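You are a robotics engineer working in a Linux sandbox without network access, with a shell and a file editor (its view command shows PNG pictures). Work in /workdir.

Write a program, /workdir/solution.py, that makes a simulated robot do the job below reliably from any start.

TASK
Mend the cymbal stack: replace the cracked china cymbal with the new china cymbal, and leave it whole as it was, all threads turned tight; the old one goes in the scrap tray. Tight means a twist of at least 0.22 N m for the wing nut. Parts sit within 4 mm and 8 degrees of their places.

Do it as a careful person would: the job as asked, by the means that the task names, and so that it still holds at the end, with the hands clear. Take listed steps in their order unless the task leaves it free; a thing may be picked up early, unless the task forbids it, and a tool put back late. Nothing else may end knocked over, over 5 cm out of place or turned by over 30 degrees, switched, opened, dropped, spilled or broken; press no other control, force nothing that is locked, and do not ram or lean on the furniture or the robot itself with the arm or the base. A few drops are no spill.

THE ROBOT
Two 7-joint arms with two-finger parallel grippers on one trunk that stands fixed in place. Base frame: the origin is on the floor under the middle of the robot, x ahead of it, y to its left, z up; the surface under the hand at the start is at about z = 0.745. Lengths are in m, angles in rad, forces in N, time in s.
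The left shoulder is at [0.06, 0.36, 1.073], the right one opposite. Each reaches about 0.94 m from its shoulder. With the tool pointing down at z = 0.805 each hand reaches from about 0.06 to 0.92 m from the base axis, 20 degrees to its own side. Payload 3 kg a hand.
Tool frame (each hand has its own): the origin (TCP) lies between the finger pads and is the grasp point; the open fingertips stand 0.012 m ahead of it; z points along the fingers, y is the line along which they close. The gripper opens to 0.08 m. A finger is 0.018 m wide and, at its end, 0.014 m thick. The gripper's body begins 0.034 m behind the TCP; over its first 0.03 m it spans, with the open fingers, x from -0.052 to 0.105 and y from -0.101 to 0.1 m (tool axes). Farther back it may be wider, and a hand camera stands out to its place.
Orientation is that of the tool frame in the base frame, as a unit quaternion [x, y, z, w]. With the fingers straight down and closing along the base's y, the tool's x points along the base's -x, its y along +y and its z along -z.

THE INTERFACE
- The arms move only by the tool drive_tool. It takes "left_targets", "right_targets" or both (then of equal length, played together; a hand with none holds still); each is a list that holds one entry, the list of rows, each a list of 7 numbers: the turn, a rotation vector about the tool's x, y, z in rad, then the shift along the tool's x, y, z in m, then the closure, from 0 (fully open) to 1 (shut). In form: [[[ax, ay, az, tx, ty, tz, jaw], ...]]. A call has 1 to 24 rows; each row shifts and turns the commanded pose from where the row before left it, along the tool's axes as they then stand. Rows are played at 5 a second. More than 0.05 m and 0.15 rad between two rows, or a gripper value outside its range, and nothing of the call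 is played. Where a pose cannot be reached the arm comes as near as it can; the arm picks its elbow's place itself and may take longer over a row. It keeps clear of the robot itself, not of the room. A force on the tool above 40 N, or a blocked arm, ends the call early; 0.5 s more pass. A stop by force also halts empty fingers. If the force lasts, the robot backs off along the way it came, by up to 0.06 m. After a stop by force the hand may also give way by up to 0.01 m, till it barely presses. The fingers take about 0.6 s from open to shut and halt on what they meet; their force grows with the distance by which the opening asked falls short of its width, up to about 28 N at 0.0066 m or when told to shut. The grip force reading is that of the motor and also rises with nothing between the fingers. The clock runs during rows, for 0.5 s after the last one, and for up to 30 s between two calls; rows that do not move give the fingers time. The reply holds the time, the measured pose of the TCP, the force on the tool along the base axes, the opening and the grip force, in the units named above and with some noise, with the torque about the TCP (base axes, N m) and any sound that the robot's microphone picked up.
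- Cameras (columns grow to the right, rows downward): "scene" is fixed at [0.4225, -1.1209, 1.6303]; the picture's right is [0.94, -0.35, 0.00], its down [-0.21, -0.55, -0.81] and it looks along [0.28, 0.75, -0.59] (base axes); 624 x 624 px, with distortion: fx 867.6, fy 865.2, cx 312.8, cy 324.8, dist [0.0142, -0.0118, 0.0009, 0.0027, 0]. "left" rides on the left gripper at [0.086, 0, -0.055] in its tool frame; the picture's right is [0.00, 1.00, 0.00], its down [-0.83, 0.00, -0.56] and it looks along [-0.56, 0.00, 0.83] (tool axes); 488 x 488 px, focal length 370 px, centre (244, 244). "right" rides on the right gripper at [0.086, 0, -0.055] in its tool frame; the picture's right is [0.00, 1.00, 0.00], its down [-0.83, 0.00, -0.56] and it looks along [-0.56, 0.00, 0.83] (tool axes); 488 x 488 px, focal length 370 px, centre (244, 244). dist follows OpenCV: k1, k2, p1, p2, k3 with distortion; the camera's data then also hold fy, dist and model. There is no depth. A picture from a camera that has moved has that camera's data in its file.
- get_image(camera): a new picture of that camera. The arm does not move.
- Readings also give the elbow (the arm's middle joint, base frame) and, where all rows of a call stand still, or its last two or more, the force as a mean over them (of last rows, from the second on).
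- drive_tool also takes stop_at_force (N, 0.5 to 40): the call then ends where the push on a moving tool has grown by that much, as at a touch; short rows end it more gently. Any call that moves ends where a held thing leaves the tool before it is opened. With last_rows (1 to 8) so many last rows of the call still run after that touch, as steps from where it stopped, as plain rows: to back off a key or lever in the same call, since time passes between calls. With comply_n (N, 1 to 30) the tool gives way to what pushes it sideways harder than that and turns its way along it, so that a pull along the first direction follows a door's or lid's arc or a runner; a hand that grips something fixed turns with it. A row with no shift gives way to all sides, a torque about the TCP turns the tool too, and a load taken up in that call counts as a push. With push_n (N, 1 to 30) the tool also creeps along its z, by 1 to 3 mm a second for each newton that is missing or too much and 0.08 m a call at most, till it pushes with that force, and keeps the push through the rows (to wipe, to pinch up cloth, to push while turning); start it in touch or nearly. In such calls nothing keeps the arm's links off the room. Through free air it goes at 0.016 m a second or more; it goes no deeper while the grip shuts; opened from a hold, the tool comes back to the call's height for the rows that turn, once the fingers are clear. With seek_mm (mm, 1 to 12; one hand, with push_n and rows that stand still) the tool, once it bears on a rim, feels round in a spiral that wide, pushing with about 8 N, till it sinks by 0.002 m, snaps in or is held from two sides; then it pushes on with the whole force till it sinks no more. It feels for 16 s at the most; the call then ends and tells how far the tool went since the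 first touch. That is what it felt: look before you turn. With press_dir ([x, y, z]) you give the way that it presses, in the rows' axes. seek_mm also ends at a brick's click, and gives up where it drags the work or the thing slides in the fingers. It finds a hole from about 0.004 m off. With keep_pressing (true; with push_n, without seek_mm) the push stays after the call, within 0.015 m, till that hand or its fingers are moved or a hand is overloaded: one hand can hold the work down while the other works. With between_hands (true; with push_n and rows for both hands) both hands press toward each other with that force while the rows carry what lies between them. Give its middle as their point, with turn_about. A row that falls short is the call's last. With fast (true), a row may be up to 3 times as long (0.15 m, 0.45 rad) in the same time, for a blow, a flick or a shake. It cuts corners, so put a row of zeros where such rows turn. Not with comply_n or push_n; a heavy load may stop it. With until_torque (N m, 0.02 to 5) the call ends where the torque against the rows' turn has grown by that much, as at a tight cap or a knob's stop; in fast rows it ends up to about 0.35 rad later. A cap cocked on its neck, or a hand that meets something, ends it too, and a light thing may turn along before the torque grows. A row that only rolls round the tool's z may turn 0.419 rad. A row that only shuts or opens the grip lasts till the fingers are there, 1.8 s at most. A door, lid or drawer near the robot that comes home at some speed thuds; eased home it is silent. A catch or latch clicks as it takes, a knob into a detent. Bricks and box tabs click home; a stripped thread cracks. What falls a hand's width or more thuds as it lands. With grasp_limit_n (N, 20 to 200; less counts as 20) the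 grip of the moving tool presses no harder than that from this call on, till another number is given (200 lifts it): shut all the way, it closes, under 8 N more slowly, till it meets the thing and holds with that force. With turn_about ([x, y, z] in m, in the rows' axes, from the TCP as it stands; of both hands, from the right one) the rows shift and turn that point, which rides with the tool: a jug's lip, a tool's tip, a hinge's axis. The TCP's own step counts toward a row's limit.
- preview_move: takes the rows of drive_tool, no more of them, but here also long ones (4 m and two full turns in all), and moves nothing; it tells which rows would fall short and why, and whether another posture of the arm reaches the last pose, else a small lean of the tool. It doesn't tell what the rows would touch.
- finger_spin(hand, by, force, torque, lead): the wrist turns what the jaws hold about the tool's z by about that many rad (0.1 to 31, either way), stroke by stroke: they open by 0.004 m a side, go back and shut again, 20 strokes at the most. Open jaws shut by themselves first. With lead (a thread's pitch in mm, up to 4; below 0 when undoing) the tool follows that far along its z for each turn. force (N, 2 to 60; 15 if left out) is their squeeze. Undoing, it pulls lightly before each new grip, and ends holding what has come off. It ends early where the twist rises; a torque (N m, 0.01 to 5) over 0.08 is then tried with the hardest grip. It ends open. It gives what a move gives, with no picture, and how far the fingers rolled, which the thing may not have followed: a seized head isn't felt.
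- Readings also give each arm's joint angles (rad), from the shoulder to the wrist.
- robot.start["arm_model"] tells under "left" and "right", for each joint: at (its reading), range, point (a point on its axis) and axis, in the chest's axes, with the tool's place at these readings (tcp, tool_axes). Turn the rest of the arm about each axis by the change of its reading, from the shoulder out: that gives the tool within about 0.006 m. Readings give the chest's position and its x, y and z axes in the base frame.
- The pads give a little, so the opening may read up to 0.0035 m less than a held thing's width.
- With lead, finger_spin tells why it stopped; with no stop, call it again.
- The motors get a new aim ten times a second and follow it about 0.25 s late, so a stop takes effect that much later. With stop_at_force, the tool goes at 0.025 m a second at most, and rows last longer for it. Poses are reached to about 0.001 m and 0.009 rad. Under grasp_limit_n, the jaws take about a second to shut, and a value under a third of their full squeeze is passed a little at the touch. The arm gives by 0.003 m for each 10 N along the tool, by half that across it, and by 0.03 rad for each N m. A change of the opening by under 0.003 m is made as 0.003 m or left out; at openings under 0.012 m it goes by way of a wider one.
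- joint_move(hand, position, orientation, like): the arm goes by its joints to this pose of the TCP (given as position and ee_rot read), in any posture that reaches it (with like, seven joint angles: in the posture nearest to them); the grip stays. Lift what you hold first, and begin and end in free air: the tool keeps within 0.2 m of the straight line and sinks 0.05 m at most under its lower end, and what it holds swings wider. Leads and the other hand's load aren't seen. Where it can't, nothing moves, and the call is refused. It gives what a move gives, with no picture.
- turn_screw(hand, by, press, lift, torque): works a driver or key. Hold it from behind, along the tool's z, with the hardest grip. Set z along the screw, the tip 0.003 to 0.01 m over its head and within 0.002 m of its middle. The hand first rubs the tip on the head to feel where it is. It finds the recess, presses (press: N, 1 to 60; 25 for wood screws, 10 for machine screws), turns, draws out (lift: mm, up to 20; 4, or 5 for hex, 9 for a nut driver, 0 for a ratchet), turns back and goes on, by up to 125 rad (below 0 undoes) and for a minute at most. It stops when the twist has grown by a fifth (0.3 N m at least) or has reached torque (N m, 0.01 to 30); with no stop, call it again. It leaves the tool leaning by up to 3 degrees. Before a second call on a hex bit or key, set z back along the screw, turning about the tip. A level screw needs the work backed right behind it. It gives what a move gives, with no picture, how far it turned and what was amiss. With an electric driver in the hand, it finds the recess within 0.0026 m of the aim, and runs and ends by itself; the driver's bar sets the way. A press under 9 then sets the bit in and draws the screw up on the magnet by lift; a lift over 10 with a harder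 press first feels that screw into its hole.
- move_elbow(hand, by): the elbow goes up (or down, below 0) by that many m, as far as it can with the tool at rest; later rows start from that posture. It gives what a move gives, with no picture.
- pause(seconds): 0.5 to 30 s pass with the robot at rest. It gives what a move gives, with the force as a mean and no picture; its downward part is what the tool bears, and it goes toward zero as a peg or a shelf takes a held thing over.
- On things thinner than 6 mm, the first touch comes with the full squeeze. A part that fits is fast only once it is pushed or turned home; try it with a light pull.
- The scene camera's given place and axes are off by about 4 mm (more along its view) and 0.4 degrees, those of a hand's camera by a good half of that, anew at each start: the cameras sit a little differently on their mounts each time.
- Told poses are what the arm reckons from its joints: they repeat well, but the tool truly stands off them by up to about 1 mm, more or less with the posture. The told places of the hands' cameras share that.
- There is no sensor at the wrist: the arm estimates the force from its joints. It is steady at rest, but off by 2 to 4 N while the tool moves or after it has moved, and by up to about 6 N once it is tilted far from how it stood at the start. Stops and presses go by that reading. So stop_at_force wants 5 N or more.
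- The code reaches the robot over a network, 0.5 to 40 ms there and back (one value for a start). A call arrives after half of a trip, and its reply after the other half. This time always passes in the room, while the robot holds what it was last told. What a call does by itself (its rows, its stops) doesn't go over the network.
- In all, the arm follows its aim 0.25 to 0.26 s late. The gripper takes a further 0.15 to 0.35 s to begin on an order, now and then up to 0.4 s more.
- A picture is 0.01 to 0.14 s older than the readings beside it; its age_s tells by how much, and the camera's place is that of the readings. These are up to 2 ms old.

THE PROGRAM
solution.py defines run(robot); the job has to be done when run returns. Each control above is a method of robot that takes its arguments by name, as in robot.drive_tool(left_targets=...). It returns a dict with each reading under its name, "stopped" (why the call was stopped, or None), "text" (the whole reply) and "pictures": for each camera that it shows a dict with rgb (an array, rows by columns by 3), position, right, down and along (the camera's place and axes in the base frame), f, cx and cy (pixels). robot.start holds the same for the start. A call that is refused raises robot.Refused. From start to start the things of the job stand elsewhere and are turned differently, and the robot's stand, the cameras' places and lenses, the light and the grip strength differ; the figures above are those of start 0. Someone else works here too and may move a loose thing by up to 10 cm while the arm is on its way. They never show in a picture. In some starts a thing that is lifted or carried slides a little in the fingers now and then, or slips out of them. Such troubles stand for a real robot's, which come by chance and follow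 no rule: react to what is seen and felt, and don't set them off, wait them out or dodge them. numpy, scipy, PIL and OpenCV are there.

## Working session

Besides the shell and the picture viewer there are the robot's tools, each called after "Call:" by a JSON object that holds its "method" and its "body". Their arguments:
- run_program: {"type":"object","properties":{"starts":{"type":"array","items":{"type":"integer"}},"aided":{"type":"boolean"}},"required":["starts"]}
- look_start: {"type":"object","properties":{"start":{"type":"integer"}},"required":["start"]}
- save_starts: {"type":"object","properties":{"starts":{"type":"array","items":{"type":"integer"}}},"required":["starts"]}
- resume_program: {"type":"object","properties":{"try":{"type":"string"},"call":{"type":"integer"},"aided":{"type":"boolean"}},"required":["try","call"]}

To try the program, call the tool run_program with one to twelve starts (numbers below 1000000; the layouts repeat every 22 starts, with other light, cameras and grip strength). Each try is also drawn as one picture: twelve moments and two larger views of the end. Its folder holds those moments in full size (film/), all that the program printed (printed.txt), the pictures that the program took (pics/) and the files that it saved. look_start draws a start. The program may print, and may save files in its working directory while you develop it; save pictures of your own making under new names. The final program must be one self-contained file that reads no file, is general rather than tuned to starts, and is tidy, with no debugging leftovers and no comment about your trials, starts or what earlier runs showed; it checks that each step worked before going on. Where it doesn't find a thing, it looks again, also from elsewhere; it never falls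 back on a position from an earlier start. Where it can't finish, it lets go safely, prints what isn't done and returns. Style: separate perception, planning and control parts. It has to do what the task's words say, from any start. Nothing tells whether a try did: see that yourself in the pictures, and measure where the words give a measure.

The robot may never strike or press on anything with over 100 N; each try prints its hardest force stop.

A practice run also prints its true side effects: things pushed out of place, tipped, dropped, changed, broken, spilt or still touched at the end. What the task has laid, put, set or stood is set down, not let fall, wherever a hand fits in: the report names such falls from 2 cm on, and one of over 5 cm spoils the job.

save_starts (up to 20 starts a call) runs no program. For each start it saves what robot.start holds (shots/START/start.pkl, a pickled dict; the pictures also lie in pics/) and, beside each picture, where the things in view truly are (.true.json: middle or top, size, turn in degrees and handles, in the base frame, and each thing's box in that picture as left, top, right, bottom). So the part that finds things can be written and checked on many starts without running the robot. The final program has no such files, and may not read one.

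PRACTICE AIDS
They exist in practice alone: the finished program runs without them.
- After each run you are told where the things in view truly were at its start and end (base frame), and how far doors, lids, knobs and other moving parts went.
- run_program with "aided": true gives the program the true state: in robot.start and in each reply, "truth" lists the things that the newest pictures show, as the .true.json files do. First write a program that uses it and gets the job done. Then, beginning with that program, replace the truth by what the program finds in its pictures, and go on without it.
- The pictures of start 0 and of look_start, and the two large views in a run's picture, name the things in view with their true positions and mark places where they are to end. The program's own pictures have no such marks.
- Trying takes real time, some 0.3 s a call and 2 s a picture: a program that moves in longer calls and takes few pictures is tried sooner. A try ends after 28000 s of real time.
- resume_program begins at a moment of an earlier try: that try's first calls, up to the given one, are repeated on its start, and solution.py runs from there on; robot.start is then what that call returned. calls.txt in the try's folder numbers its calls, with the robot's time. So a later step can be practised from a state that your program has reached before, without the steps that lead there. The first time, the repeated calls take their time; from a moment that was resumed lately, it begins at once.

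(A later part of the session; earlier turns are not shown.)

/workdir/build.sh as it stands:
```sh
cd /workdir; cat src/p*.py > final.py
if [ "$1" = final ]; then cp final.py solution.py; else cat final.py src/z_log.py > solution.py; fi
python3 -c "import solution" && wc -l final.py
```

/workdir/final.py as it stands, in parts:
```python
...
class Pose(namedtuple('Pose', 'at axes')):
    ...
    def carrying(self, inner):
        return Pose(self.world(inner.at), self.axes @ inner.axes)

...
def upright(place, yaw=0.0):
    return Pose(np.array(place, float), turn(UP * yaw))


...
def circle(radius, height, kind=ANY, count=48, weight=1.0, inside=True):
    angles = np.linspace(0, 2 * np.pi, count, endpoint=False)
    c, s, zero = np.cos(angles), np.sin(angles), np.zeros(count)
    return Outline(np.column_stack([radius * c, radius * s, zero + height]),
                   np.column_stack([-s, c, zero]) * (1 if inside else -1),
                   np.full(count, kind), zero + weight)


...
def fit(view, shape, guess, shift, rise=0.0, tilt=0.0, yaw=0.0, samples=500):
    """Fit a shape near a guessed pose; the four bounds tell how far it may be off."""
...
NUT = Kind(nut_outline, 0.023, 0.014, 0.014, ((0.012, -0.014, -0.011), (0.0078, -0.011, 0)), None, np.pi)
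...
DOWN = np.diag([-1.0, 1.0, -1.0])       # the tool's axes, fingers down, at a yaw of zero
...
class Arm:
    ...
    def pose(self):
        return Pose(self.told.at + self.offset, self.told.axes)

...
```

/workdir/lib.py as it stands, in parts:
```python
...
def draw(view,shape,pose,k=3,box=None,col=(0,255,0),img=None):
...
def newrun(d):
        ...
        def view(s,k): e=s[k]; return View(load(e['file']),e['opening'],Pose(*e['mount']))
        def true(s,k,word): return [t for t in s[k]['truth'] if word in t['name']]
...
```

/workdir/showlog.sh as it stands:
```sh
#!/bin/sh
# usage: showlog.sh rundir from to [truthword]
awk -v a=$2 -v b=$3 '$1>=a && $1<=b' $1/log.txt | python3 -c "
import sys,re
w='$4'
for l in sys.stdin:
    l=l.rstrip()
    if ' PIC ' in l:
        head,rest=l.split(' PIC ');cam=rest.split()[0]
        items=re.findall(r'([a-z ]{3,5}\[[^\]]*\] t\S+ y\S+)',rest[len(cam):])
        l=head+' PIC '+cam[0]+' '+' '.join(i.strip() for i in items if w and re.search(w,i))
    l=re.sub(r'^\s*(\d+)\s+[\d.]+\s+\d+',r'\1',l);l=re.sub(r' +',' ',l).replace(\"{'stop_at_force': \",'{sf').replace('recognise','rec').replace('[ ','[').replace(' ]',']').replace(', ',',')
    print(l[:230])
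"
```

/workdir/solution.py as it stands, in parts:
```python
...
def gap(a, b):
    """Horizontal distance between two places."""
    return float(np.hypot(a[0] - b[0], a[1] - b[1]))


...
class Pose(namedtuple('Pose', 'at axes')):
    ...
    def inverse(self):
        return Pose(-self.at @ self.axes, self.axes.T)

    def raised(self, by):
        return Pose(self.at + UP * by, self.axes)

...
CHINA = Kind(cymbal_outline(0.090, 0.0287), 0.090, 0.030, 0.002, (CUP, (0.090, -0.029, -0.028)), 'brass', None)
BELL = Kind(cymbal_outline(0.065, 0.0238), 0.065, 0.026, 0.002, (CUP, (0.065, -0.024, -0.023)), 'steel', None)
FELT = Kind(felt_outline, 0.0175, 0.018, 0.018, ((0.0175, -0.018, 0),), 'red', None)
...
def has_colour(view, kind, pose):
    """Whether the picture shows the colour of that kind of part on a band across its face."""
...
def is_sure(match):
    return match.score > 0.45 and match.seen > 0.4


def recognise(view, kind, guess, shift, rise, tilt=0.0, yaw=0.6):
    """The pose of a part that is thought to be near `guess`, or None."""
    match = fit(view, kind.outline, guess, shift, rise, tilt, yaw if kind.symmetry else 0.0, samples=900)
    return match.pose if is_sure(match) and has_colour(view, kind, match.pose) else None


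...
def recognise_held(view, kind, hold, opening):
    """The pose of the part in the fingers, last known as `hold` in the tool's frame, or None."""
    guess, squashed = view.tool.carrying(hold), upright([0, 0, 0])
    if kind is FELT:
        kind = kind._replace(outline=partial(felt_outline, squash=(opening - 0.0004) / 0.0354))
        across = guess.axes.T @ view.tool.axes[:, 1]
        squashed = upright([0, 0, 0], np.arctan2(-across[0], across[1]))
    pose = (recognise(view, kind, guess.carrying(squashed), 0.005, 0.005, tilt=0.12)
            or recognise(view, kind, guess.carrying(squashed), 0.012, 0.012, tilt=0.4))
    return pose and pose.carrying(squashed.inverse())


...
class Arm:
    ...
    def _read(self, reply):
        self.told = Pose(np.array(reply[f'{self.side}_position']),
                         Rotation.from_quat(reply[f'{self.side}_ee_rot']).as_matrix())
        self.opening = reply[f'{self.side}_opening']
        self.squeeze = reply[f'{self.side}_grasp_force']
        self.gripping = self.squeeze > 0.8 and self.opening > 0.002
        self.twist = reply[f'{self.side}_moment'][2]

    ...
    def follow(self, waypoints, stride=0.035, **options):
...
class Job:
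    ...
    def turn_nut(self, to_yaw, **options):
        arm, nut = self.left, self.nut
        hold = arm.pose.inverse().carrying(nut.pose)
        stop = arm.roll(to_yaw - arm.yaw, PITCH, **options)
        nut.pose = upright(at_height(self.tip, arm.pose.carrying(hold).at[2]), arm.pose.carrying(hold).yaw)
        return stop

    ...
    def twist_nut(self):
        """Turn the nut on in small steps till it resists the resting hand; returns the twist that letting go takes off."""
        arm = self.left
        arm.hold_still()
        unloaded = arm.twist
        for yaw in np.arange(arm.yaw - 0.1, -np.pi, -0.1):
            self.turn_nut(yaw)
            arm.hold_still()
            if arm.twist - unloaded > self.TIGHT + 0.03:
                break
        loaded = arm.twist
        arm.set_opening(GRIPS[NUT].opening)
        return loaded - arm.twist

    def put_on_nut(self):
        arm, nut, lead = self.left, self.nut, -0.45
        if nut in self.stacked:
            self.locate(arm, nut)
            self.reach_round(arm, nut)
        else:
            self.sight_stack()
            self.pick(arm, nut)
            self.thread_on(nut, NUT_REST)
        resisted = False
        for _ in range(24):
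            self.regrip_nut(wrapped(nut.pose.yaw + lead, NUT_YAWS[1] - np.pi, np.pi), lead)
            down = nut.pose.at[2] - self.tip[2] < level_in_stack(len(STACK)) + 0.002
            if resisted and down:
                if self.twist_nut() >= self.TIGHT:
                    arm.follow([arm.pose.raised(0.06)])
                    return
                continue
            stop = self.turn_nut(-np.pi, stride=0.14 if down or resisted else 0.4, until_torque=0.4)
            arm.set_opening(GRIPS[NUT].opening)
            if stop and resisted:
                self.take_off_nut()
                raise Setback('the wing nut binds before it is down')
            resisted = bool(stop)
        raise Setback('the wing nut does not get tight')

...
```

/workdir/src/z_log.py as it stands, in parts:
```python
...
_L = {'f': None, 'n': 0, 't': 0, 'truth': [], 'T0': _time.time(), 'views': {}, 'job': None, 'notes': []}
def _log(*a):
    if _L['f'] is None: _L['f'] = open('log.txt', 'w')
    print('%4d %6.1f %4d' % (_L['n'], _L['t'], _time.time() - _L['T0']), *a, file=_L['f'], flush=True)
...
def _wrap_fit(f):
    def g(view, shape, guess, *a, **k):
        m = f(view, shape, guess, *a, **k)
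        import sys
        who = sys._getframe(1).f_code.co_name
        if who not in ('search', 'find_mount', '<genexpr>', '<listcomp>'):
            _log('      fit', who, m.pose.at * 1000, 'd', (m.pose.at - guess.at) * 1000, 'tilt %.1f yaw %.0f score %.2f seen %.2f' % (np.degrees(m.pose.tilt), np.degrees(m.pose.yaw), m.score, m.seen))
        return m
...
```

```bash
cd /workdir && ./showlog.sh runs/025_start29 106 123 nut | cut -c1-190; echo; ./showlog.sh runs/025_start37 343 360 felt | cut -c1-200; for s in 27 29 30 34 32; do python3 - <<EOF
from lib import *
r=newrun('runs/025_start$s');last=None;o=[]
for k in sorted(r):
    t=r.true(k,'stand')
    if t:
        v=(t[0]['yaw'],round(t[0]['centre'][0]*1000),round(t[0]['centre'][1]*1000))
        if v!=last:o.append((k,*v))
        last=v
print($s,o,[l.split()[0] for l in open('runs/025_start$s/log.txt') if '>> twist_nut' in l])
EOF
done
```

```text
106 l 2 [833.7 194.6 877.4] y-3.13 F [-0.2,0.0,-1.0] Mz -0.02 w 0.0584 0.1
107 l 2 [833.6 194.6 877.3] y-3.13 F [-0.1,0.0,-0.8] Mz -0.01 w 0.0584 0.2
108 l 2 [834.3 195.5 876.6] y-3.13 F [-0.3,-0.2,-0.3] Mz -0.04 w 0.0584 0.0
109 l 2 [834.3 195.5 876.7] y-3.13 F [-0.2,-0.2,-0.3] Mz -0.03 w 0.0584 0.0
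110 l 1 [834.3 195.4 877.] y-3.13 F [-0.3,-0.7,-0.5] Mz -0.08 w 0.0138 31.8
111 l 9 [834.6 195.6 878.4] y0.01 F [4.5,1.2,-1.8] Mz -0.08 w 0.0138 31.4
111 >> nut_is_free
112 l 4 [833.9 195. 880.6] y0.00 F [-0.3,2.2,-2.6] Mz -0.07 w 0.0138 31.7
113 l 2 [834.7 195.4 878.5] y0.00 F [-0.8,1.3,-2.2] Mz 0.04 w 0.0138 32.1
113 >> lift wing nut
114 l 5 [834.6 195.4 893.9] y0.00 F [-0.6,1.6,-2.2] Mz -0.11 w 0.0138 31.7 {sf10}
115 PIC l 
115 fit rec [835.5 195.4 886.6] d [1.9 0.2 -3.4] tilt 1.0 yaw 179 score 0.50 seen 0.82
115 >> set_down
116 l 11 [803.8 406.3 804.8] y0.00 F [0.1,0.3,-0.4] Mz -0.1 w 0.0138 31.8
117 PIC l 
117 fit rec [805.8 406.3 796.8] d [1.4 0. -1.] tilt 1.0 yaw -180 score 0.39 seen 0.83
117 fit rec [806.4 406.3 796.3] d [2. 0. -1.5] tilt 1.0 yaw -180 score 0.39 seen 0.84
117 !! SETBACK the wing nut sits badly in the fingers
117 >> free_hand
118 l 2 [804.6 405.9 822.8] y0.00 F [-0.1,0.3,-0.6] Mz -0.16 w 0.0138 31.8
119 l 21 [804.3 405.3 764.6] y0.00 F [-0.1,0.3,-1.0] Mz 0.15 w 0.0138 32.0 {sf8}
120 l 1 [804.3 405.3 764.7] y0.00 F [-0.2,0.2,-0.8] Mz 0.15 w 0.0577 0.1
121 l 24 [803.9 405.7 884.6] y0.00 F [-0.5,0.2,-1.6] Mz -0.2 w 0.0577 0.0 {sf12}
122 l 7 [804. 406.1 914.9] y0.00 F [-0.3,1.2,-1.6] Mz -0.11 w 0.0577 0.2 {sf12}
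122 >> free_hand
122 >> take_off_nut
122 >> locate wing nut
123 l 24 [802. 405. 845.4] y-2.74 F [-0.3,-1.0,-1.0] Mz -0.05 w 0.0577 0.1

343 l 2 [751.1 400.4 764.8] y-3.08 F [-0.2,0.2,-1.5] Mz -0.02 w 0.0596 0.2
344 l 1 [751.1 400.4 764.8] y-3.08 F [1.1,-2.3,-0.6] Mz 0.08 w 0.0396 0.1
345 l 1 [751.1 400.3 765.] y-3.08 F [0.3,-2.1,-0.3] Mz 0.05 w 0.0322 3.6
346 l 3 [751.1 400.4 765.] y-3.08 F [0.5,-2.1,-0.4] Mz 0.06 w 0.0322 3.3 ['stopped in row 1 (left hand): the held thing left the tool; the commanded pose is now the ']
347 l 1 [751.1 400.4 765.] y-3.08 F [0.5,-2.0,-0.8] Mz 0.07 w 0.0392 0.0
348 l 1 [751.1 400.4 765.1] y-3.08 F [0.7,-2.0,-0.5] Mz 0.07 w 0.0329 2.7
349 l 3 [751.1 400.4 765.1] y-3.08 F [0.8,-2.1,-0.5] Mz 0.07 w 0.0329 2.3
349 >> lift top felt
350 l 9 [750.5 400.4 804.2] y-3.08 F [1.5,-0.7,-1.7] Mz -0.08 w 0.0329 2.2 {sf10}
351 PIC l felt[754,401,793] t0 y-65.0
351 fit rec [754. 400.3 802.5] d [-0. -0.3 -0.5] tilt 1.1 yaw -176 score 0.72 seen 0.82
351 >> thread_on top felt
351 >> aim_at_rod top felt
352 l 12 [747.3 288.1 863.5] y-3.24 F [-0.4,0.6,-1.3] Mz -0.17 w 0.0322 0.0 ['stopped in row 5 (left hand): the held thing left the tool; the commanded pose is now the ']
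353 PIC l felt[753,348,754] t0 y-57.0
353 !! SETBACK the top felt has slipped out of the fingers
353 >> free_hand
354 l 1 [747.5 288.1 863.5] y-3.24 F [0.9,0.0,0.4] Mz -0.12 w 0.0799 0.0
355 l 12 [747.2 288.3 915.4] y-3.24 F [1.4,-0.4,-2.6] Mz -0.01 w 0.0799 0.0 {sf12}
355 >> free_hand
355 >> put_on top felt
355 >> sight_stack
356 l 8 [780.2 96. 916.] y-3.49 F [0.5,-0.4,-2.5] Mz -0.13 w 0.0799 0.1
357 PIC l felt[784,95,825] t0 y-85.0 felt[753,348,754] t0 y-57.0
357 fit rec_rod [784.6 95.3 866.7] d [0.3 0.4 0.] tilt 0.0 yaw 0 score 0.51 seen 0.99
357 fit rec_rod [784.4 95. 866.7] d [-0.1 -0.3 0.] tilt 0.0 yaw 0 score 0.58 seen 1.00
357 >> locate top felt
358 l 9 [744.2 288.7 843.] y-3.25 F [1.7,-0.7,-1.8] Mz -0.01 w 0.0799 0.1
359 PIC l felt[753,348,754] t0 y-57.0
359 fit rec [751.6 290.3 767.7] d [4.8 2.6 4.7] tilt 0.0 yaw 0 score 0.15 seen 1.00
359 fit rec [754.7 297.9 754.9] d [7.9 10.1 -8.1] tilt 3.9 yaw -0 score 0.18 seen 1.00
360 l 8 [707. 291. 1045.] y-3.25 F [1.0,-2.8,-1.0] Mz 0.06 w 0.0799 0.1
27 [(3, -90.0, 785, 145), (475, -94.0, 785, 144)] ['477']
29 [(3, -90.0, 835, 195), (498, -95.0, 835, 194)] ['500']
30 [(3, -90.0, 785, 95), (449, -90.0, 785, 94), (469, -90.0, 784, 94)] ['498']
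34 [(3, -90.0, 785, 95), (432, -90.0, 785, 94), (482, -97.0, 785, 94)] ['484']
32 [(3, -90.0, 785, 145), (443, -90.0, 786, 145), (634, -90.0, 786, 144), (773, -93.0, 786, 144)] ['464', '499', '566', '637', '705', '775']
```

```bash
cd /workdir && python3 - <<'EOF'
from lib import *
from PIL import Image
r=newrun('runs/025_start29')
ims=[]
for k,at,yaw in [(115,[835.5,195.4,886.6],179),(117,[805.8,406.3,796.8],180)]:
    v=r.view(k);p=upright(np.array(at)/1000,np.radians(yaw))
    a=draw(v,NUT.outline,p,k=3,box=80); b=draw(v,lambda e:circle(0,0,count=1),p,k=3,box=80)
    ims+= [np.vstack([b,a])]
    print(r.true(k,'nut'), v.tool.at)
r=newrun('runs/025_start28')
k=[int(l.split()[0]) for l in open('runs/025_start28/log.txt') if '>> set_down' in l][0]
print(k)
v=r.view(k);p=v.tool.carrying(Pose(np.array([0,0,0.004]),DOWN))
ims+=[np.vstack([draw(v,lambda e:circle(0,0,count=1),p,k=3,box=80),draw(v,NUT.outline,p,k=3,box=80)])]
Image.fromarray(np.hstack(ims)).save('m1.png')
EOF
for d in runs/025_start*; do echo $d $(grep -A4 ">> lift wing" $d/log.txt | grep -o "d \[.*" | tr '\n' '|'); done
```

```text
[{'name': 'wing nut', 'centre': [0.835, 0.195, 0.889], 'size': [0.046, 0.023, 0.022], 'yaw': -1.0, 'tilt': 0, 'foot_top_z': [0.878, 0.9]}] [0.83 0.2  0.89]
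[{'name': 'wing nut', 'centre': [0.804, 0.405, 0.8], 'size': [0.046, 0.023, 0.022], 'yaw': -1.0, 'tilt': 0, 'foot_top_z': [0.789, 0.811]}] [0.8  0.41 0.81]
114
runs/025_start27 d [ 1.1 -0.2 -0.3] tilt 1.1 yaw -180 score 0.76 seen 0.81|d [ 0.8 0.4 -0.7] tilt 0.7 yaw 180 score 0.74 seen 0.81|
runs/025_start28 d [ 0.3 -0.3 1.2] tilt 0.6 yaw -180 score 0.73 seen 0.81|d [ 0.7 -0.3 -0.4] tilt 0.7 yaw 180 score 0.72 seen 0.81|
runs/025_start29 d [ 1.9 0.2 -3.4] tilt 1.0 yaw 179 score 0.50 seen 0.82|d [ 1.8 -0. -1.1] tilt 1.6 yaw 179 score 0.58 seen 0.81|d [ 1.8 -0.2 -0.9] tilt 1.6 yaw 180 score 0.58 seen 0.81|
runs/025_start30 d [0.5 0.5 1. ] tilt 2.9 yaw -179 score 0.61 seen 0.81|d [ 1.6 0.5 -1.2] tilt 2.0 yaw 180 score 0.64 seen 0.81|
runs/025_start31 d [ 0.9 -0.1 0.6] tilt 1.1 yaw 179 score 0.69 seen 0.80|d [ 1.2 0.1 -0.9] tilt 1.0 yaw 178 score 0.65 seen 0.81|
runs/025_start32 d [ 0.8 -0. -0.3] tilt 2.5 yaw -180 score 0.68 seen 0.80|d [ 2. -0. -1.] tilt 1.6 yaw -180 score 0.66 seen 0.81|
runs/025_start33 d [ 0.8 -0.3 0. ] tilt 1.0 yaw -180 score 0.65 seen 0.81|d [ 1.2 0. -0.9] tilt 1.2 yaw -180 score 0.67 seen 0.81|
runs/025_start34 d [0.5 0.5 0.3] tilt 0.9 yaw 179 score 0.76 seen 0.81|d [ 0.9 0. -0.6] tilt 1.4 yaw 180 score 0.70 seen 0.81|
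runs/025_start35 d [-0.2 0.1 0.4] tilt 0.5 yaw 179 score 0.70 seen 0.81|d [ 1. 0. -0.7] tilt 0.4 yaw 179 score 0.68 seen 0.81|
runs/025_start36 d [ 0.8 -0.2 0.1] tilt 2.0 yaw -179 score 0.71 seen 0.80|d [ 1.3 0.2 -0.7] tilt 0.7 yaw -180 score 0.69 seen 0.81|
runs/025_start37 d [0.2 0.5 0.2] tilt 1.2 yaw 179 score 0.57 seen 0.81|d [ 1.3 0.5 -0.7] tilt 1.0 yaw -176 score 0.58 seen 0.81|
runs/025_start38 d [ 0.8 0.1 -0.9] tilt 1.3 yaw 179 score 0.77 seen 0.81|d [ 0.6 0. -0.5] tilt 1.0 yaw 180 score 0.72 seen 0.79|Traceback (most recent call last):
  File "<stdin>", line 13, in <module>
NameError: name 'DOWN' is not defined
```

View /workdir/m1.png

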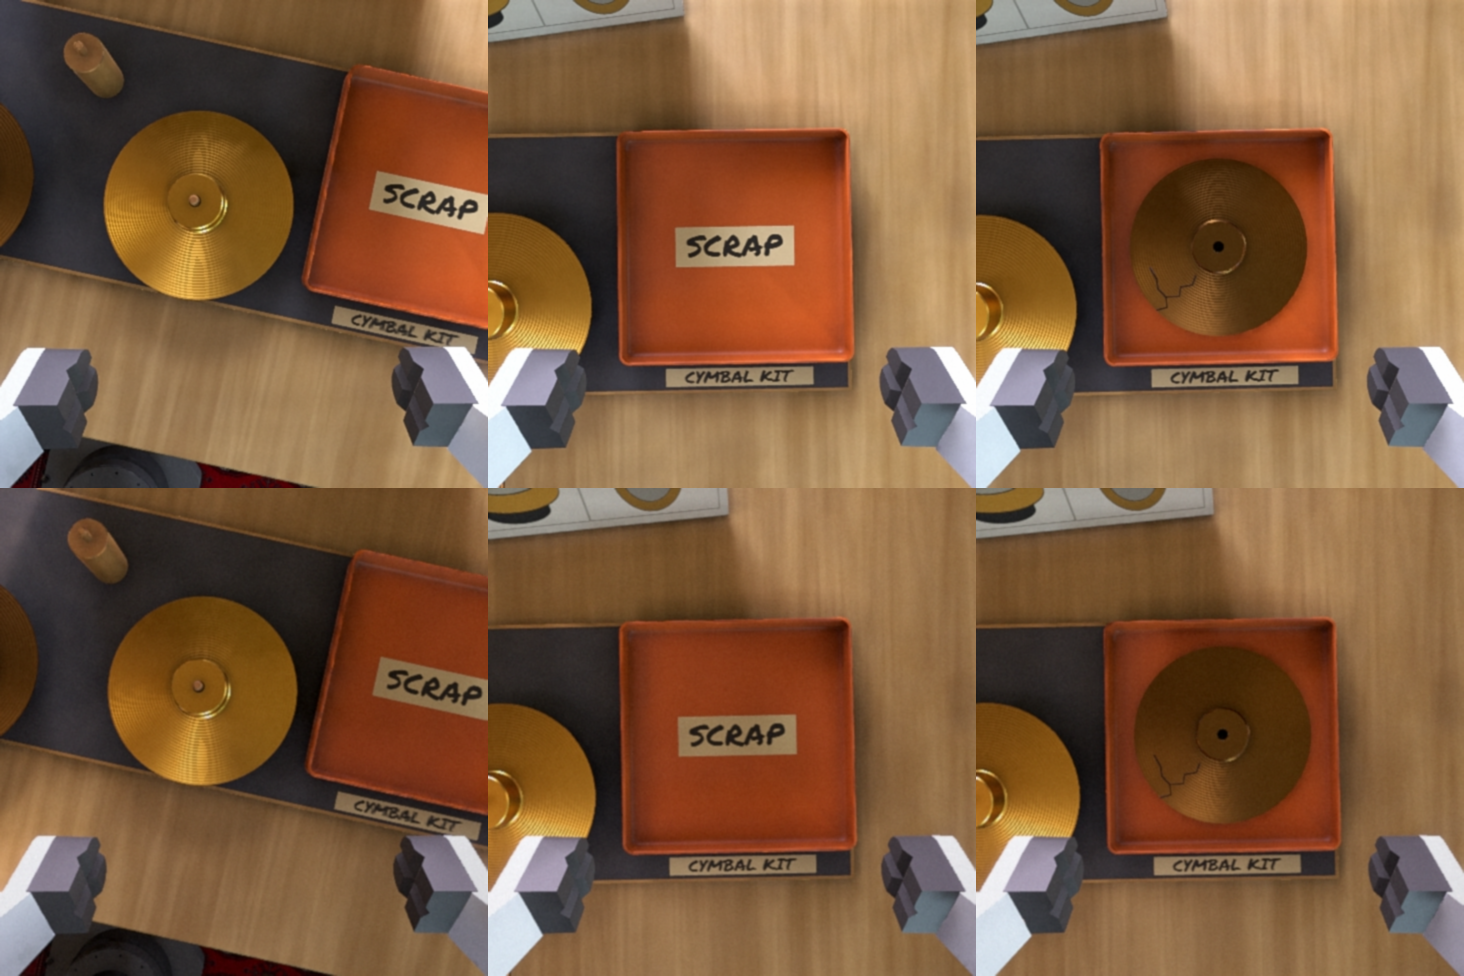

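```bash
cd /workdir && sed -i 's/p\[0-2\]/p[0-3]/' lib.py && python3 - <<'EOF'
from lib import *
from PIL import Image
ims=[]
for s,k in [(29,115),(29,117),(37,None),(38,None)]:
    d=f'runs/025_start{s}';r=newrun(d)
    k=k or [int(l.split()[0]) for l in open(d+'/log.txt') if '>> set_down' in l][0]
    v=r.view(k);t=r.true(k,'nut')[0]
    g=upright(np.array(t['centre'])+[0.001,0,0.003],np.radians(t['yaw']))
    m=fit(v,NUT.outline,g,0.002,0.001,0.03,0.1);print(s,k,(m.pose.at-g.at)*1000,m.score)
    ims+= [np.vstack([draw(v,lambda e:circle(0,0,count=1),m.pose,k=2,box=90),draw(v,NUT.outline,m.pose,k=2,box=90)])]
Image.fromarray(np.hstack(ims)).save('m2.png')
EOF
```

```text
29 115 [-1.15  0.45 -0.91] 0.5861888987709315
29 117 [-0.86  1.31 -0.92] 0.5618341683719579
37 118 [-1.48  0.42 -0.47] 0.5679014509994769
38 115 [-1.28 -0.29 -0.42] 0.7613932655018993
```

View /workdir/m2.png

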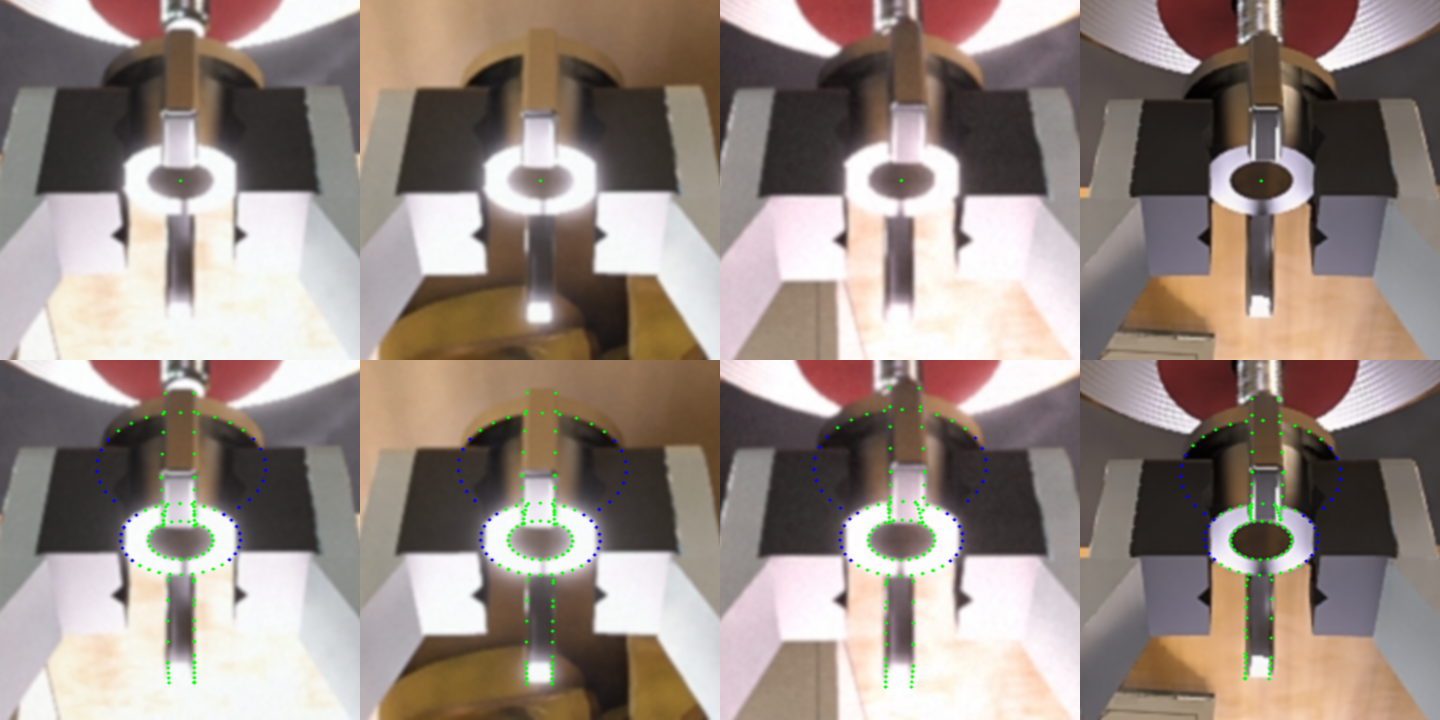

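```bash
cd /workdir && cat slides.py; python3 slides.py 'runs/025_start*' | cut -c1-220; ./showlog.sh runs/025_start37 360 378 felt | cut -c1-170 | grep -v " l "
```

```text
import re,sys,glob,pickle,numpy as np
np.set_printoptions(precision=1,suppress=True,linewidth=200)
for d in sorted(sum([glob.glob(a) for a in sys.argv[1:]],[])):
    L=open(d+'/log.txt').read().split('\n');held=None;out=[]
    for l in L:
        g=re.search(r'>> lift (.*)',l)
        if g: held=g[1]
        g=re.match(r'\s*(\d+).* [lr] \d+ .* w ([\d.]+) ',l)
        if g and float(g[2])>.054: held=None
        g=re.match(r'\s*(\d+).*fit recognise \[([^]]*)\] d \[([^]]*)\] tilt ([\d.]+).*score ([\d.]+)',l)
        if g and held:
            dd=np.array([float(x) for x in g[3].split()])
            if np.linalg.norm(dd)>2.5 or float(g[4])>3.5 or float(g[5])<.5: out.append(f'{g[1]} {held} {dd} t{g[4]} s{g[5]}')
    print(d.split('start')[1],'; '.join(out))
27 
28 
29 115 wing nut [ 1.9  0.2 -3.4] t1.0 s0.50; 117 wing nut [ 1.4  0.  -1. ] t1.0 s0.39; 117 wing nut [ 2.   0.  -1.5] t1.0 s0.39
30 249 new china [ 2.2  1.2 -4.7] t1.7 s0.68; 271 new china [ 3.3 -1.2 -2.6] t0.9 s0.65
31 
32 
33 198 cracked china [-0.2 -0.3 -0.5] t4.4 s0.61; 200 cracked china [0.  0.1 0.7] t3.7 s0.70
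34 
35 
36 
37 120 wing nut [ 0.1  0.1 -3.5] t1.6 s0.58; 179 middle felt [-0.7 -0.2  2.5] t1.4 s0.76; 224 cracked china [ 2.4 -0.1 -5.1] t0.0 s0.65; 266 new china [ 1.8 -0.4 -2. ] t1.7 s0.65
38 294 middle felt [ 0.2 -0.  -3.2] t1.3 s0.75; 351 top felt [ 0.8 -0.3 -4.6] t2.0 s0.74
361 search 0.0175 (array([752.6,350.2,761.1]),0,0,0.61)
363 fit rec [752.7 348.4 763.5] d [0.1 -1.8 2.4] tilt 0.0 yaw 0 score 0.74 seen 1.00
363 swing -0.6
363 >> reach_round top felt
368 fit rec [753. 347.7 764.] d [0.3 -0.7 0.6] tilt 0.0 yaw 0 score 0.72 seen 1.00
373 >> lift top felt
375 fit rec [753.4 347.9 802.2] d [-0. 0. -0.1] tilt 1.2 yaw 145 score 0.73 seen 0.82
375 >> thread_on top felt
375 >> aim_at_rod top felt
377 fit rec [744.5 108.5 898.1] d [-0. 0. 0.1] tilt 1.6 yaw 160 score 0.75 seen 0.82
377 fit rec_rod [784.7 95. 866.7] d [0.3 0. 0.] tilt 0.0 yaw 0 score 0.55 seen 0.85
377 fit rec_rod [783.2 95.3 866.7] d [-1.5 0.3 0.] tilt 0.0 yaw 0 score 0.57 seen 1.00
```

```bash
cd /workdir && python3 - <<'EOF'
def sub(f, a, b, n=1):
    s=open(f).read(); assert s.count(a)>=1, (f,a); assert n==0 or s.count(a)==n,(f,a,s.count(a)); open(f,'w').write(s.replace(a,b))
P2,P3,P4,P5=['src/p%s.py'%x for x in ('2_parts','3_plan','4_arm','5_job')]
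sub(P2,'''    pose = (recognise(view, kind, guess.carrying(squashed), 0.005, 0.005, tilt=0.12)
            or recognise(view, kind, guess.carrying(squashed), 0.012, 0.012, tilt=0.4))
    return pose and pose.carrying(squashed.inverse())
''','''    best = None
    for slide, tilt in ((0.0015, 0.04), (0.005, 0.12), (0.012, 0.4)):
        match = fit(view, kind.outline, guess.carrying(squashed), slide, slide, tilt,
                    tilt if kind.symmetry else 0.0, samples=900)
        if best is None or match.score > best.score + 0.03:     # a larger slide has to fit clearly better
            best = match
    if is_sure(best) and has_colour(view, kind, best.pose):
        return best.pose.carrying(squashed.inverse())
    return None
''')
sub(P5,'np.arange(arm.yaw - 0.1, -np.pi, -0.1)','np.arange(arm.yaw - 0.06, -np.pi, -0.06)')
sub(P5,'''                if self.twist_nut() >= self.TIGHT:
                    arm.follow([arm.pose.raised(0.06)])
                    return
                continue
            stop = self.turn_nut(-np.pi, stride=0.14 if down or resisted else 0.4, until_torque=0.4)
''','''                twist = self.twist_nut()
                if twist >= self.TIGHT:
                    arm.follow([arm.pose.raised(0.06)])
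                    return
                resisted = twist > 0.15
                continue
            stop = self.turn_nut(-np.pi, stride=0.07 if down or resisted else 0.4, until_torque=0.4)
''')
sub('src/z_log.py',"if who not in ('search', 'find_mount', '<genexpr>', '<listcomp>'):","if who not in ('search', 'find_mount', '<genexpr>', '<listcomp>', 'recognise_held'):")
open('src/z_log.py','a').write('''_rh = recognise_held
def recognise_held(view, kind, hold, opening):
    p = _rh(view, kind, hold, opening); g = view.tool.carrying(hold)
    _log('      held', p and (p.at * 1000, 'd', (p.at - g.at) * 1000, 'tilt %.1f' % np.degrees(p.tilt)))
    if p and np.linalg.norm(p.at - g.at) > 0.0028: _L['slides'] = _L.get('slides', 0) + 1; _L['notes'].append('slide%.0f' % (1000 * np.linalg.norm(p.at - g.at)))
    return p
''')
open('src/z_drop.py','w').write('''

# ===== development only: the test harness opens the fingers on the way, to practise recovery =====
import random as _random
_D = {'arm': None, 'done': set()}
_tr = Job.travel
def _tr2(self, arm, goal):
    part = self.held.get(arm)
    if part and gap(arm.pose.at, goal.at) > 0.12:
        key = (part.name, arm.side, gap(goal.at, self.tip) < 0.14)
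        if key not in _D['done'] and _random.random() < DROP.get(part.kind, 0):
            _D['arm'] = arm; _D['name'] = part.name
        _D['done'].add(key)
    return _tr(self, arm, goal)
Job.travel = _tr2
_dr = Arm.drive
def _dr2(self, steps, **k):
    if _D['arm'] is not self: return _dr(self, steps, **k)
    _D['arm'] = None
    steps = steps[:22]; i = _random.randrange(1, max(len(steps) - 3, 2))
    wide = 1 - min(self.opening + 0.02, 0.08) / 0.08
    rows = [[*map(float, s), self.closure if n < i else wide] for n, s in enumerate(steps[:i + 4])]
    self._read(self.robot.drive_tool(**{self.side + '_targets': [rows]}))
    _dr(self, [np.zeros(6)] * 3); _dr(self, [np.zeros(6)])
    _log('## DROP', _D['name'], self.pose.at * 1000); _L['notes'].append('DROP ' + _D['name'])
    return 'the held thing left the tool'
Arm.drive = _dr2
DROP = {NUT: 0.5, FELT: 0.4, BELL: 0.4, CHINA: 0.4}
''')
EOF
sed -i 's/str(_L\[.notes.\])\[:500\]/" | ".join(_L["notes"]).replace("has slipped out of the fingers", "slipped").replace("the ", "")[:600]/' src/z_log.py
sh build.sh && cat src/z_drop.py >> solution.py && python3 -c "import solution"
```

```text
1186 final.py
```

Call:
{"method": "run_program", "body": {"starts": [39,40,41,42,43,44,45,46], "aided": true}}

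```text
start 39: the program ran to its end; ended at 316 s after 182 calls; force stops 0; side effects: none; picture: runs/026_start39/film.png
truly, at the start (base frame, m): cymbal felt middle [0.785, 0.095, 0.845], turned -90.0 degrees; new china cymbal middle [0.81, -0.15, 0.796], turned -90.0 degrees; small bell cymbal middle [0.785, 0.095, 0.823], turned -90.0 degrees; wing nut middle [0.785, 0.095, 0.865], turned -90.0 degrees; cracked china cymbal middle [0.785, 0.095, 0.801], turned -90.0 degrees; scrap top [0.865, -0.377, 0.758], turned -90.0 degrees; cymbal kit board middle [0.85, -0.15, 0.783], turned -90.0 degrees; table cymbal stand middle [0.785, 0.095, 0.81], turned -90.0 degrees; scrap tray middle [0.865, -0.377, 0.766], turned -90.0 degrees
truly, at the end (base frame, m): cymbal felt middle [0.785, 0.095, 0.845], turned -90.0 degrees; new china cymbal middle [0.81, -0.15, 0.796], turned -90.0 degrees; small bell cymbal middle [0.785, 0.095, 0.823], turned -90.0 degrees; cracked china cymbal middle [0.785, 0.095, 0.801], turned -90.0 degrees; scrap top [0.865, -0.377, 0.758], turned -90.0 degrees; scrap tray middle [0.865, -0.377, 0.766], turned -90.0 degrees; table cymbal stand middle [0.785, 0.095, 0.81], turned -90.0 degrees; cymbal kit board middle [0.85, -0.15, 0.783], turned -90.0 degrees; yellow band t-shirt middle [0.962, 0.358, 0.78], its own corners (two of the hem, then the upper outer ends) [[1.004, 0.384, 0.746], [0.964, 0.347, 0.746], [0.849, 0.385, 0.746], [0.932, 0.394, 0.746]], the middle of its top edge [0.93, 0.379, 0.803], 16% lying open
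Gave up undoing the wing nut: the wing nut is not between the fingers. Not done: undoing the wing nut, taking off the top felt, taking off the bell cymbal, taking off the middle felt, taking off the cracked china, clearing the left hand, putting the cracked china in the scrap tray, fetching the new china, clearing the right hand, putting on the new china, putting on the middle felt, putting on the bell cymbal, putting on the top felt, tightening the wing nut
calls 182 sim 316.3 real 385 slide5 | DROP wing nut | 122:wing nut slipped | 144:wing nut is not between fingers | 155:wing nut is not between fingers | 166:wing nut is not between fingers | 177:wing nut is not between fingers

start 40: the program ran to its end; ended at 625 s after 406 calls; force stops 0; side effects: none; picture: runs/026_start40/film.png
truly, at the start (base frame, m): cymbal felt middle [0.785, 0.095, 0.845], turned -90.0 degrees; new china cymbal middle [0.81, -0.15, 0.796], turned -90.0 degrees; small bell cymbal middle [0.785, 0.095, 0.823], turned -90.0 degrees; wing nut middle [0.785, 0.095, 0.865], turned -90.0 degrees; cracked china cymbal middle [0.785, 0.095, 0.801], turned -90.0 degrees; scrap top [0.865, -0.377, 0.758], turned -90.0 degrees; table cymbal stand middle [0.785, 0.095, 0.81], turned -90.0 degrees
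truly, at the end (base frame, m): cymbal felt middle [0.615, 0.375, 0.754], turned -64.0 degrees; new china cymbal middle [0.81, -0.15, 0.796], turned -90.0 degrees; small bell cymbal middle [0.615, 0.226, 0.758], turned -83.0 degrees; wing nut middle [0.675, 0.325, 0.756], turned 0.0 degrees; cracked china cymbal middle [0.715, -0.17, 0.794], turned -112.0 degrees; scrap top [0.865, -0.377, 0.758], turned -90.0 degrees; scrap tray middle [0.865, -0.377, 0.766], turned -90.0 degrees; cymbal kit board middle [0.85, -0.15, 0.783], turned -90.0 degrees; yellow band t-shirt middle [0.962, 0.358, 0.78], its own corners (two of the hem, then the upper outer ends) [[1.004, 0.385, 0.746], [0.964, 0.348, 0.746], [0.849, 0.385, 0.746], [0.932, 0.394, 0.746]], the middle of its top edge [0.93, 0.379, 0.803], 16% lying open
Gave up putting the cracked china in the scrap tray: the cracked china was not found. Not done: putting the cracked china in the scrap tray, fetching the new china, clearing the right hand, putting on the new china, putting on the middle felt, putting on the bell cymbal, putting on the top felt, tightening the wing nut
calls 406 sim 624.8 real 699 102:['heard: thud'] | DROP wing nut | 105:wing nut slipped | slide5 | 145:['heard: thud'] | DROP top felt | 148:top felt slipped | 187:['heard: thud'] | DROP bell cymbal | 190:bell cymbal slipped | slide3 | 232:['heard: thud'] | DROP middle felt | 235:middle felt slipped | DROP cracked china | 306:cracked china slipped | 332:cracked china was not found | 357:cracked china was not found | 378:cracked china was not found | 403:cracked china was not found

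start 41: the program ran to its end; ended at 366 s after 246 calls; force stops 0; side effects: none; picture: runs/026_start41/film.png
truly, at the start (base frame, m): cymbal felt middle [0.785, 0.095, 0.845], turned -90.0 degrees; new china cymbal middle [0.81, -0.15, 0.796], turned -90.0 degrees; small bell cymbal middle [0.785, 0.095, 0.823], turned -90.0 degrees; wing nut middle [0.785, 0.095, 0.865], turned -90.0 degrees; cracked china cymbal middle [0.785, 0.095, 0.801], turned -90.0 degrees; scrap top [0.865, -0.377, 0.758], turned -90.0 degrees
truly, at the end (base frame, m): cymbal felt middle [0.785, 0.095, 0.825], turned -90.0 degrees; cymbal felt middle [0.755, 0.399, 0.754], turned -66.0 degrees; new china cymbal middle [0.81, -0.15, 0.796], turned -90.0 degrees; small bell cymbal middle [0.778, 0.1, 0.847], turned -98.0 degrees; wing nut middle [0.754, 0.305, 0.756], turned -179.0 degrees; cracked china cymbal middle [0.785, 0.095, 0.801], turned -90.0 degrees; scrap top [0.865, -0.377, 0.758], turned -90.0 degrees; scrap tray middle [0.865, -0.377, 0.766], turned -90.0 degrees; table cymbal stand middle [0.785, 0.095, 0.81], turned -90.0 degrees; cymbal kit board middle [0.85, -0.15, 0.783], turned -90.0 degrees; yellow band t-shirt middle [0.962, 0.358, 0.78], its own corners (two of the hem, then the upper outer ends) [[1.004, 0.384, 0.746], [0.964, 0.347, 0.746], [0.849, 0.385, 0.746], [0.932, 0.394, 0.746]], the middle of its top edge [0.93, 0.379, 0.803], 16% lying open
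Gave up taking off the bell cymbal: the bell cymbal was not found. Not done: taking off the bell cymbal, taking off the middle felt, taking off the cracked china, clearing the left hand, putting the cracked china in the scrap tray, fetching the new china, clearing the right hand, putting on the new china, putting on the middle felt, putting on the bell cymbal, putting on the top felt, tightening the wing nut
calls 246 sim 366.5 real 467 DROP wing nut | 112:wing nut slipped | DROP bell cymbal | 174:bell cymbal slipped | 194:bell cymbal was not found | 212:bell cymbal was not found | 228:bell cymbal was not found | 244:bell cymbal was not found

start 42: the program ran to its end; ended at 755 s after 542 calls; force stops 0; side effects: none; picture: runs/026_start42/film.png
truly, at the start (base frame, m): cymbal felt middle [0.785, 0.195, 0.845], turned -90.0 degrees; new china cymbal middle [0.81, -0.05, 0.796], turned -90.0 degrees; small bell cymbal middle [0.785, 0.195, 0.823], turned -90.0 degrees; wing nut middle [0.785, 0.195, 0.865], turned -90.0 degrees; cracked china cymbal middle [0.785, 0.195, 0.801], turned -90.0 degrees; scrap top [0.865, -0.277, 0.758], turned -90.0 degrees; table cymbal stand middle [0.785, 0.195, 0.81], turned -90.0 degrees; scrap tray middle [0.865, -0.277, 0.766], turned -90.0 degrees
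truly, at the end (base frame, m): cymbal felt middle [0.785, 0.195, 0.844], turned -92.0 degrees; new china cymbal middle [0.786, 0.195, 0.8], turned -82.0 degrees; small bell cymbal middle [0.786, 0.195, 0.822], turned -91.0 degrees; wing nut middle [0.785, 0.195, 0.864], turned -43.0 degrees; cracked china cymbal middle [0.866, -0.277, 0.773], turned -136.0 degrees; scrap top [0.865, -0.277, 0.758], turned -90.0 degrees; table cymbal stand middle [0.785, 0.195, 0.81], turned -90.0 degrees; scrap tray middle [0.865, -0.277, 0.766], turned -90.0 degrees; yellow band t-shirt middle [0.962, 0.458, 0.78], its own corners (two of the hem, then the upper outer ends) [[1.004, 0.484, 0.746], [0.965, 0.447, 0.746], [0.849, 0.485, 0.746], [0.932, 0.494, 0.746]], the middle of its top edge [0.93, 0.479, 0.803], 16% lying open
The stack is mended and the cracked china lies in the scrap tray.
calls 542 sim 754.9 real 1144 165:['heard: thud'] | DROP middle felt | 168:middle felt slipped | DROP new china | 274:new china slipped | twist 0.52 after 13 deg

start 43: the program ran to its end; ended at 728 s after 516 calls; force stops 0; side effects: none; picture: runs/026_start43/film.png
truly, at the start (base frame, m): cymbal felt middle [0.785, 0.145, 0.845], turned -90.0 degrees; new china cymbal middle [0.81, -0.1, 0.796], turned -90.0 degrees; small bell cymbal middle [0.785, 0.145, 0.823], turned -90.0 degrees; wing nut middle [0.785, 0.145, 0.865], turned -90.0 degrees; cracked china cymbal middle [0.785, 0.145, 0.801], turned -90.0 degrees; scrap top [0.865, -0.327, 0.758], turned -90.0 degrees
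truly, at the end (base frame, m): cymbal felt middle [0.785, 0.145, 0.825], turned -77.0 degrees; cymbal felt middle [0.742, 0.167, 0.823], turned 97.0 degrees; new china cymbal middle [0.786, 0.145, 0.801], turned -90.0 degrees; small bell cymbal middle [0.785, 0.146, 0.823], turned -87.0 degrees; cracked china cymbal middle [0.865, -0.327, 0.773], turned -134.0 degrees; scrap top [0.865, -0.327, 0.758], turned -90.0 degrees; scrap tray middle [0.865, -0.327, 0.766], turned -90.0 degrees; table cymbal stand middle [0.785, 0.145, 0.81], turned -90.0 degrees; yellow band t-shirt middle [0.962, 0.408, 0.78], its own corners (two of the hem, then the upper outer ends) [[1.004, 0.434, 0.746], [0.964, 0.397, 0.746], [0.849, 0.435, 0.746], [0.932, 0.444, 0.746]], the middle of its top edge [0.93, 0.429, 0.803], 16% lying open
Gave up putting on the top felt: the top felt is not between the fingers. Not done: putting on the top felt, tightening the wing nut
calls 516 sim 728.0 real 798 124:['heard: thud'] | DROP top felt | 127:top felt slipped | 139:fingers met something on their way to top felt | 148:fingers met something on their way to top felt | 164:top felt slipped | DROP bell cymbal | 202:bell cymbal slipped | 247:['heard: thud'] | DROP middle felt | 250:middle felt slipped | DROP cracked china | 316:cracked china slipped | 330:cracked china is not between fingers | DROP top felt | 468:top felt slipped | 482:top felt is not between fingers | 492:top felt is not between fingers | 502:top felt is not between fingers | 512:top felt is not between fingers

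start 44: the program ran to its end; ended at 277 s after 160 calls; force stops 0; side effects: none; picture: runs/026_start44/film.png
truly, at the start (base frame, m): cymbal felt middle [0.785, 0.095, 0.845], turned -90.0 degrees; new china cymbal middle [0.81, -0.15, 0.796], turned -90.0 degrees; small bell cymbal middle [0.785, 0.095, 0.823], turned -90.0 degrees; wing nut middle [0.785, 0.095, 0.865], turned -90.0 degrees; cracked china cymbal middle [0.785, 0.095, 0.801], turned -90.0 degrees; scrap top [0.865, -0.377, 0.758], turned -90.0 degrees; table cymbal stand middle [0.785, 0.095, 0.81], turned -90.0 degrees; yellow band t-shirt middle [0.962, 0.358, 0.78], its own corners (two of the hem, then the upper outer ends) [[1.004, 0.384, 0.746], [0.964, 0.347, 0.746], [0.849, 0.385, 0.746], [0.932, 0.394, 0.746]], the middle of its top edge [0.93, 0.379, 0.803], 16% lying open
truly, at the end (base frame, m): cymbal felt middle [0.785, 0.095, 0.845], turned -90.0 degrees; new china cymbal middle [0.81, -0.15, 0.796], turned -90.0 degrees; small bell cymbal middle [0.785, 0.095, 0.823], turned -90.0 degrees; wing nut middle [0.772, 0.285, 0.753], turned 3.0 degrees; cracked china cymbal middle [0.785, 0.095, 0.801], turned -90.0 degrees; scrap top [0.865, -0.377, 0.758], turned -90.0 degrees; scrap tray middle [0.865, -0.377, 0.766], turned -90.0 degrees; table cymbal stand middle [0.785, 0.095, 0.81], turned -90.0 degrees; cymbal kit board middle [0.85, -0.15, 0.783], turned -90.0 degrees; yellow band t-shirt middle [0.962, 0.358, 0.78], its own corners (two of the hem, then the upper outer ends) [[1.004, 0.384, 0.746], [0.964, 0.347, 0.746], [0.849, 0.385, 0.746], [0.932, 0.394, 0.746]], the middle of its top edge [0.93, 0.379, 0.803], 16% lying open
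Gave up undoing the wing nut: the wing nut is not between the fingers. Not done: undoing the wing nut, taking off the top felt, taking off the bell cymbal, taking off the middle felt, taking off the cracked china, clearing the left hand, putting the cracked china in the scrap tray, fetching the new china, clearing the right hand, putting on the new china, putting on the middle felt, putting on the bell cymbal, putting on the top felt, tightening the wing nut
calls 160 sim 276.6 real 349 113:['heard: thud'] | DROP wing nut | 116:wing nut slipped | 129:wing nut is not between fingers | 137:wing nut is not between fingers | 146:wing nut is not between fingers | 156:wing nut is not between fingers

start 45: the program ran to its end; ended at 282 s after 182 calls; force stops 0; side effects: none; picture: runs/026_start45/film.png
truly, at the start (base frame, m): cymbal felt middle [0.785, 0.095, 0.845], turned -90.0 degrees; new china cymbal middle [0.81, -0.15, 0.796], turned -90.0 degrees; small bell cymbal middle [0.785, 0.095, 0.823], turned -90.0 degrees; wing nut middle [0.785, 0.095, 0.865], turned -90.0 degrees; cracked china cymbal middle [0.785, 0.095, 0.801], turned -90.0 degrees; scrap top [0.865, -0.377, 0.758], turned -90.0 degrees; cymbal kit board middle [0.85, -0.15, 0.783], turned -90.0 degrees; scrap tray middle [0.865, -0.377, 0.766], turned -90.0 degrees; table cymbal stand middle [0.785, 0.095, 0.81], turned -90.0 degrees
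truly, at the end (base frame, m): cymbal felt middle [0.76, 0.323, 0.761], turned -78.0 degrees; new china cymbal middle [0.81, -0.15, 0.796], turned -90.0 degrees; small bell cymbal middle [0.785, 0.094, 0.823], turned -90.0 degrees; wing nut middle [0.755, 0.301, 0.756], turned 6.0 degrees; cracked china cymbal middle [0.785, 0.094, 0.801], turned -90.0 degrees; scrap top [0.865, -0.377, 0.758], turned -90.0 degrees; scrap tray middle [0.865, -0.377, 0.766], turned -90.0 degrees; table cymbal stand middle [0.785, 0.095, 0.81], turned -90.0 degrees; cymbal kit board middle [0.85, -0.15, 0.783], turned -90.0 degrees; yellow band t-shirt middle [0.962, 0.358, 0.78], its own corners (two of the hem, then the upper outer ends) [[1.004, 0.384, 0.746], [0.964, 0.347, 0.746], [0.849, 0.385, 0.746], [0.932, 0.394, 0.746]], the middle of its top edge [0.93, 0.379, 0.803], 16% lying open
Gave up taking off the top felt: the top felt is not between the fingers. Not done: taking off the top felt, taking off the bell cymbal, taking off the middle felt, taking off the cracked china, clearing the left hand, putting the cracked china in the scrap tray, fetching the new china, clearing the right hand, putting on the new china, putting on the middle felt, putting on the bell cymbal, putting on the top felt, tightening the wing nut
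calls 182 sim 281.9 real 372 DROP top felt | 138:top felt slipped | 150:fingers met something on their way to top felt | 159:fingers met something on their way to top felt | 168:top felt is not between fingers | 177:top felt is not between fingers

start 46: the program ran to its end; ended at 311 s after 183 calls; force stops 0; side effects: none; picture: runs/026_start46/film.png
truly, at the start (base frame, m): cymbal felt middle [0.835, 0.195, 0.845], turned -90.0 degrees; new china cymbal middle [0.86, -0.05, 0.796], turned -90.0 degrees; small bell cymbal middle [0.835, 0.195, 0.823], turned -90.0 degrees; wing nut middle [0.835, 0.195, 0.865], turned -90.0 degrees; cracked china cymbal middle [0.835, 0.195, 0.801], turned -90.0 degrees; scrap top [0.915, -0.277, 0.758], turned -90.0 degrees; cymbal kit board middle [0.9, -0.05, 0.783], turned -90.0 degrees; scrap tray middle [0.915, -0.277, 0.766], turned -90.0 degrees
truly, at the end (base frame, m): cymbal felt middle [0.835, 0.194, 0.845], turned -90.0 degrees; new china cymbal middle [0.86, -0.05, 0.796], turned -90.0 degrees; small bell cymbal middle [0.835, 0.194, 0.823], turned -90.0 degrees; wing nut middle [0.806, 0.404, 0.756], turned 1.0 degrees; cracked china cymbal middle [0.835, 0.195, 0.801], turned -90.0 degrees; scrap top [0.915, -0.277, 0.758], turned -90.0 degrees; table cymbal stand middle [0.835, 0.195, 0.81], turned -90.0 degrees; scrap tray middle [0.915, -0.277, 0.766], turned -90.0 degrees
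Gave up undoing the wing nut: the wing nut is not between the fingers. Not done: undoing the wing nut, taking off the top felt, taking off the bell cymbal, taking off the middle felt, taking off the cracked china, clearing the left hand, putting the cracked china in the scrap tray, fetching the new china, clearing the right hand, putting on the new china, putting on the middle felt, putting on the bell cymbal, putting on the top felt, tightening the wing nut
calls 183 sim 311.4 real 386 116:['heard: thud'] | DROP wing nut | 119:wing nut slipped | 146:wing nut did not stay where it was set down | 156:wing nut is not between fingers | 167:wing nut is not between fingers | 178:wing nut is not between fingers
```

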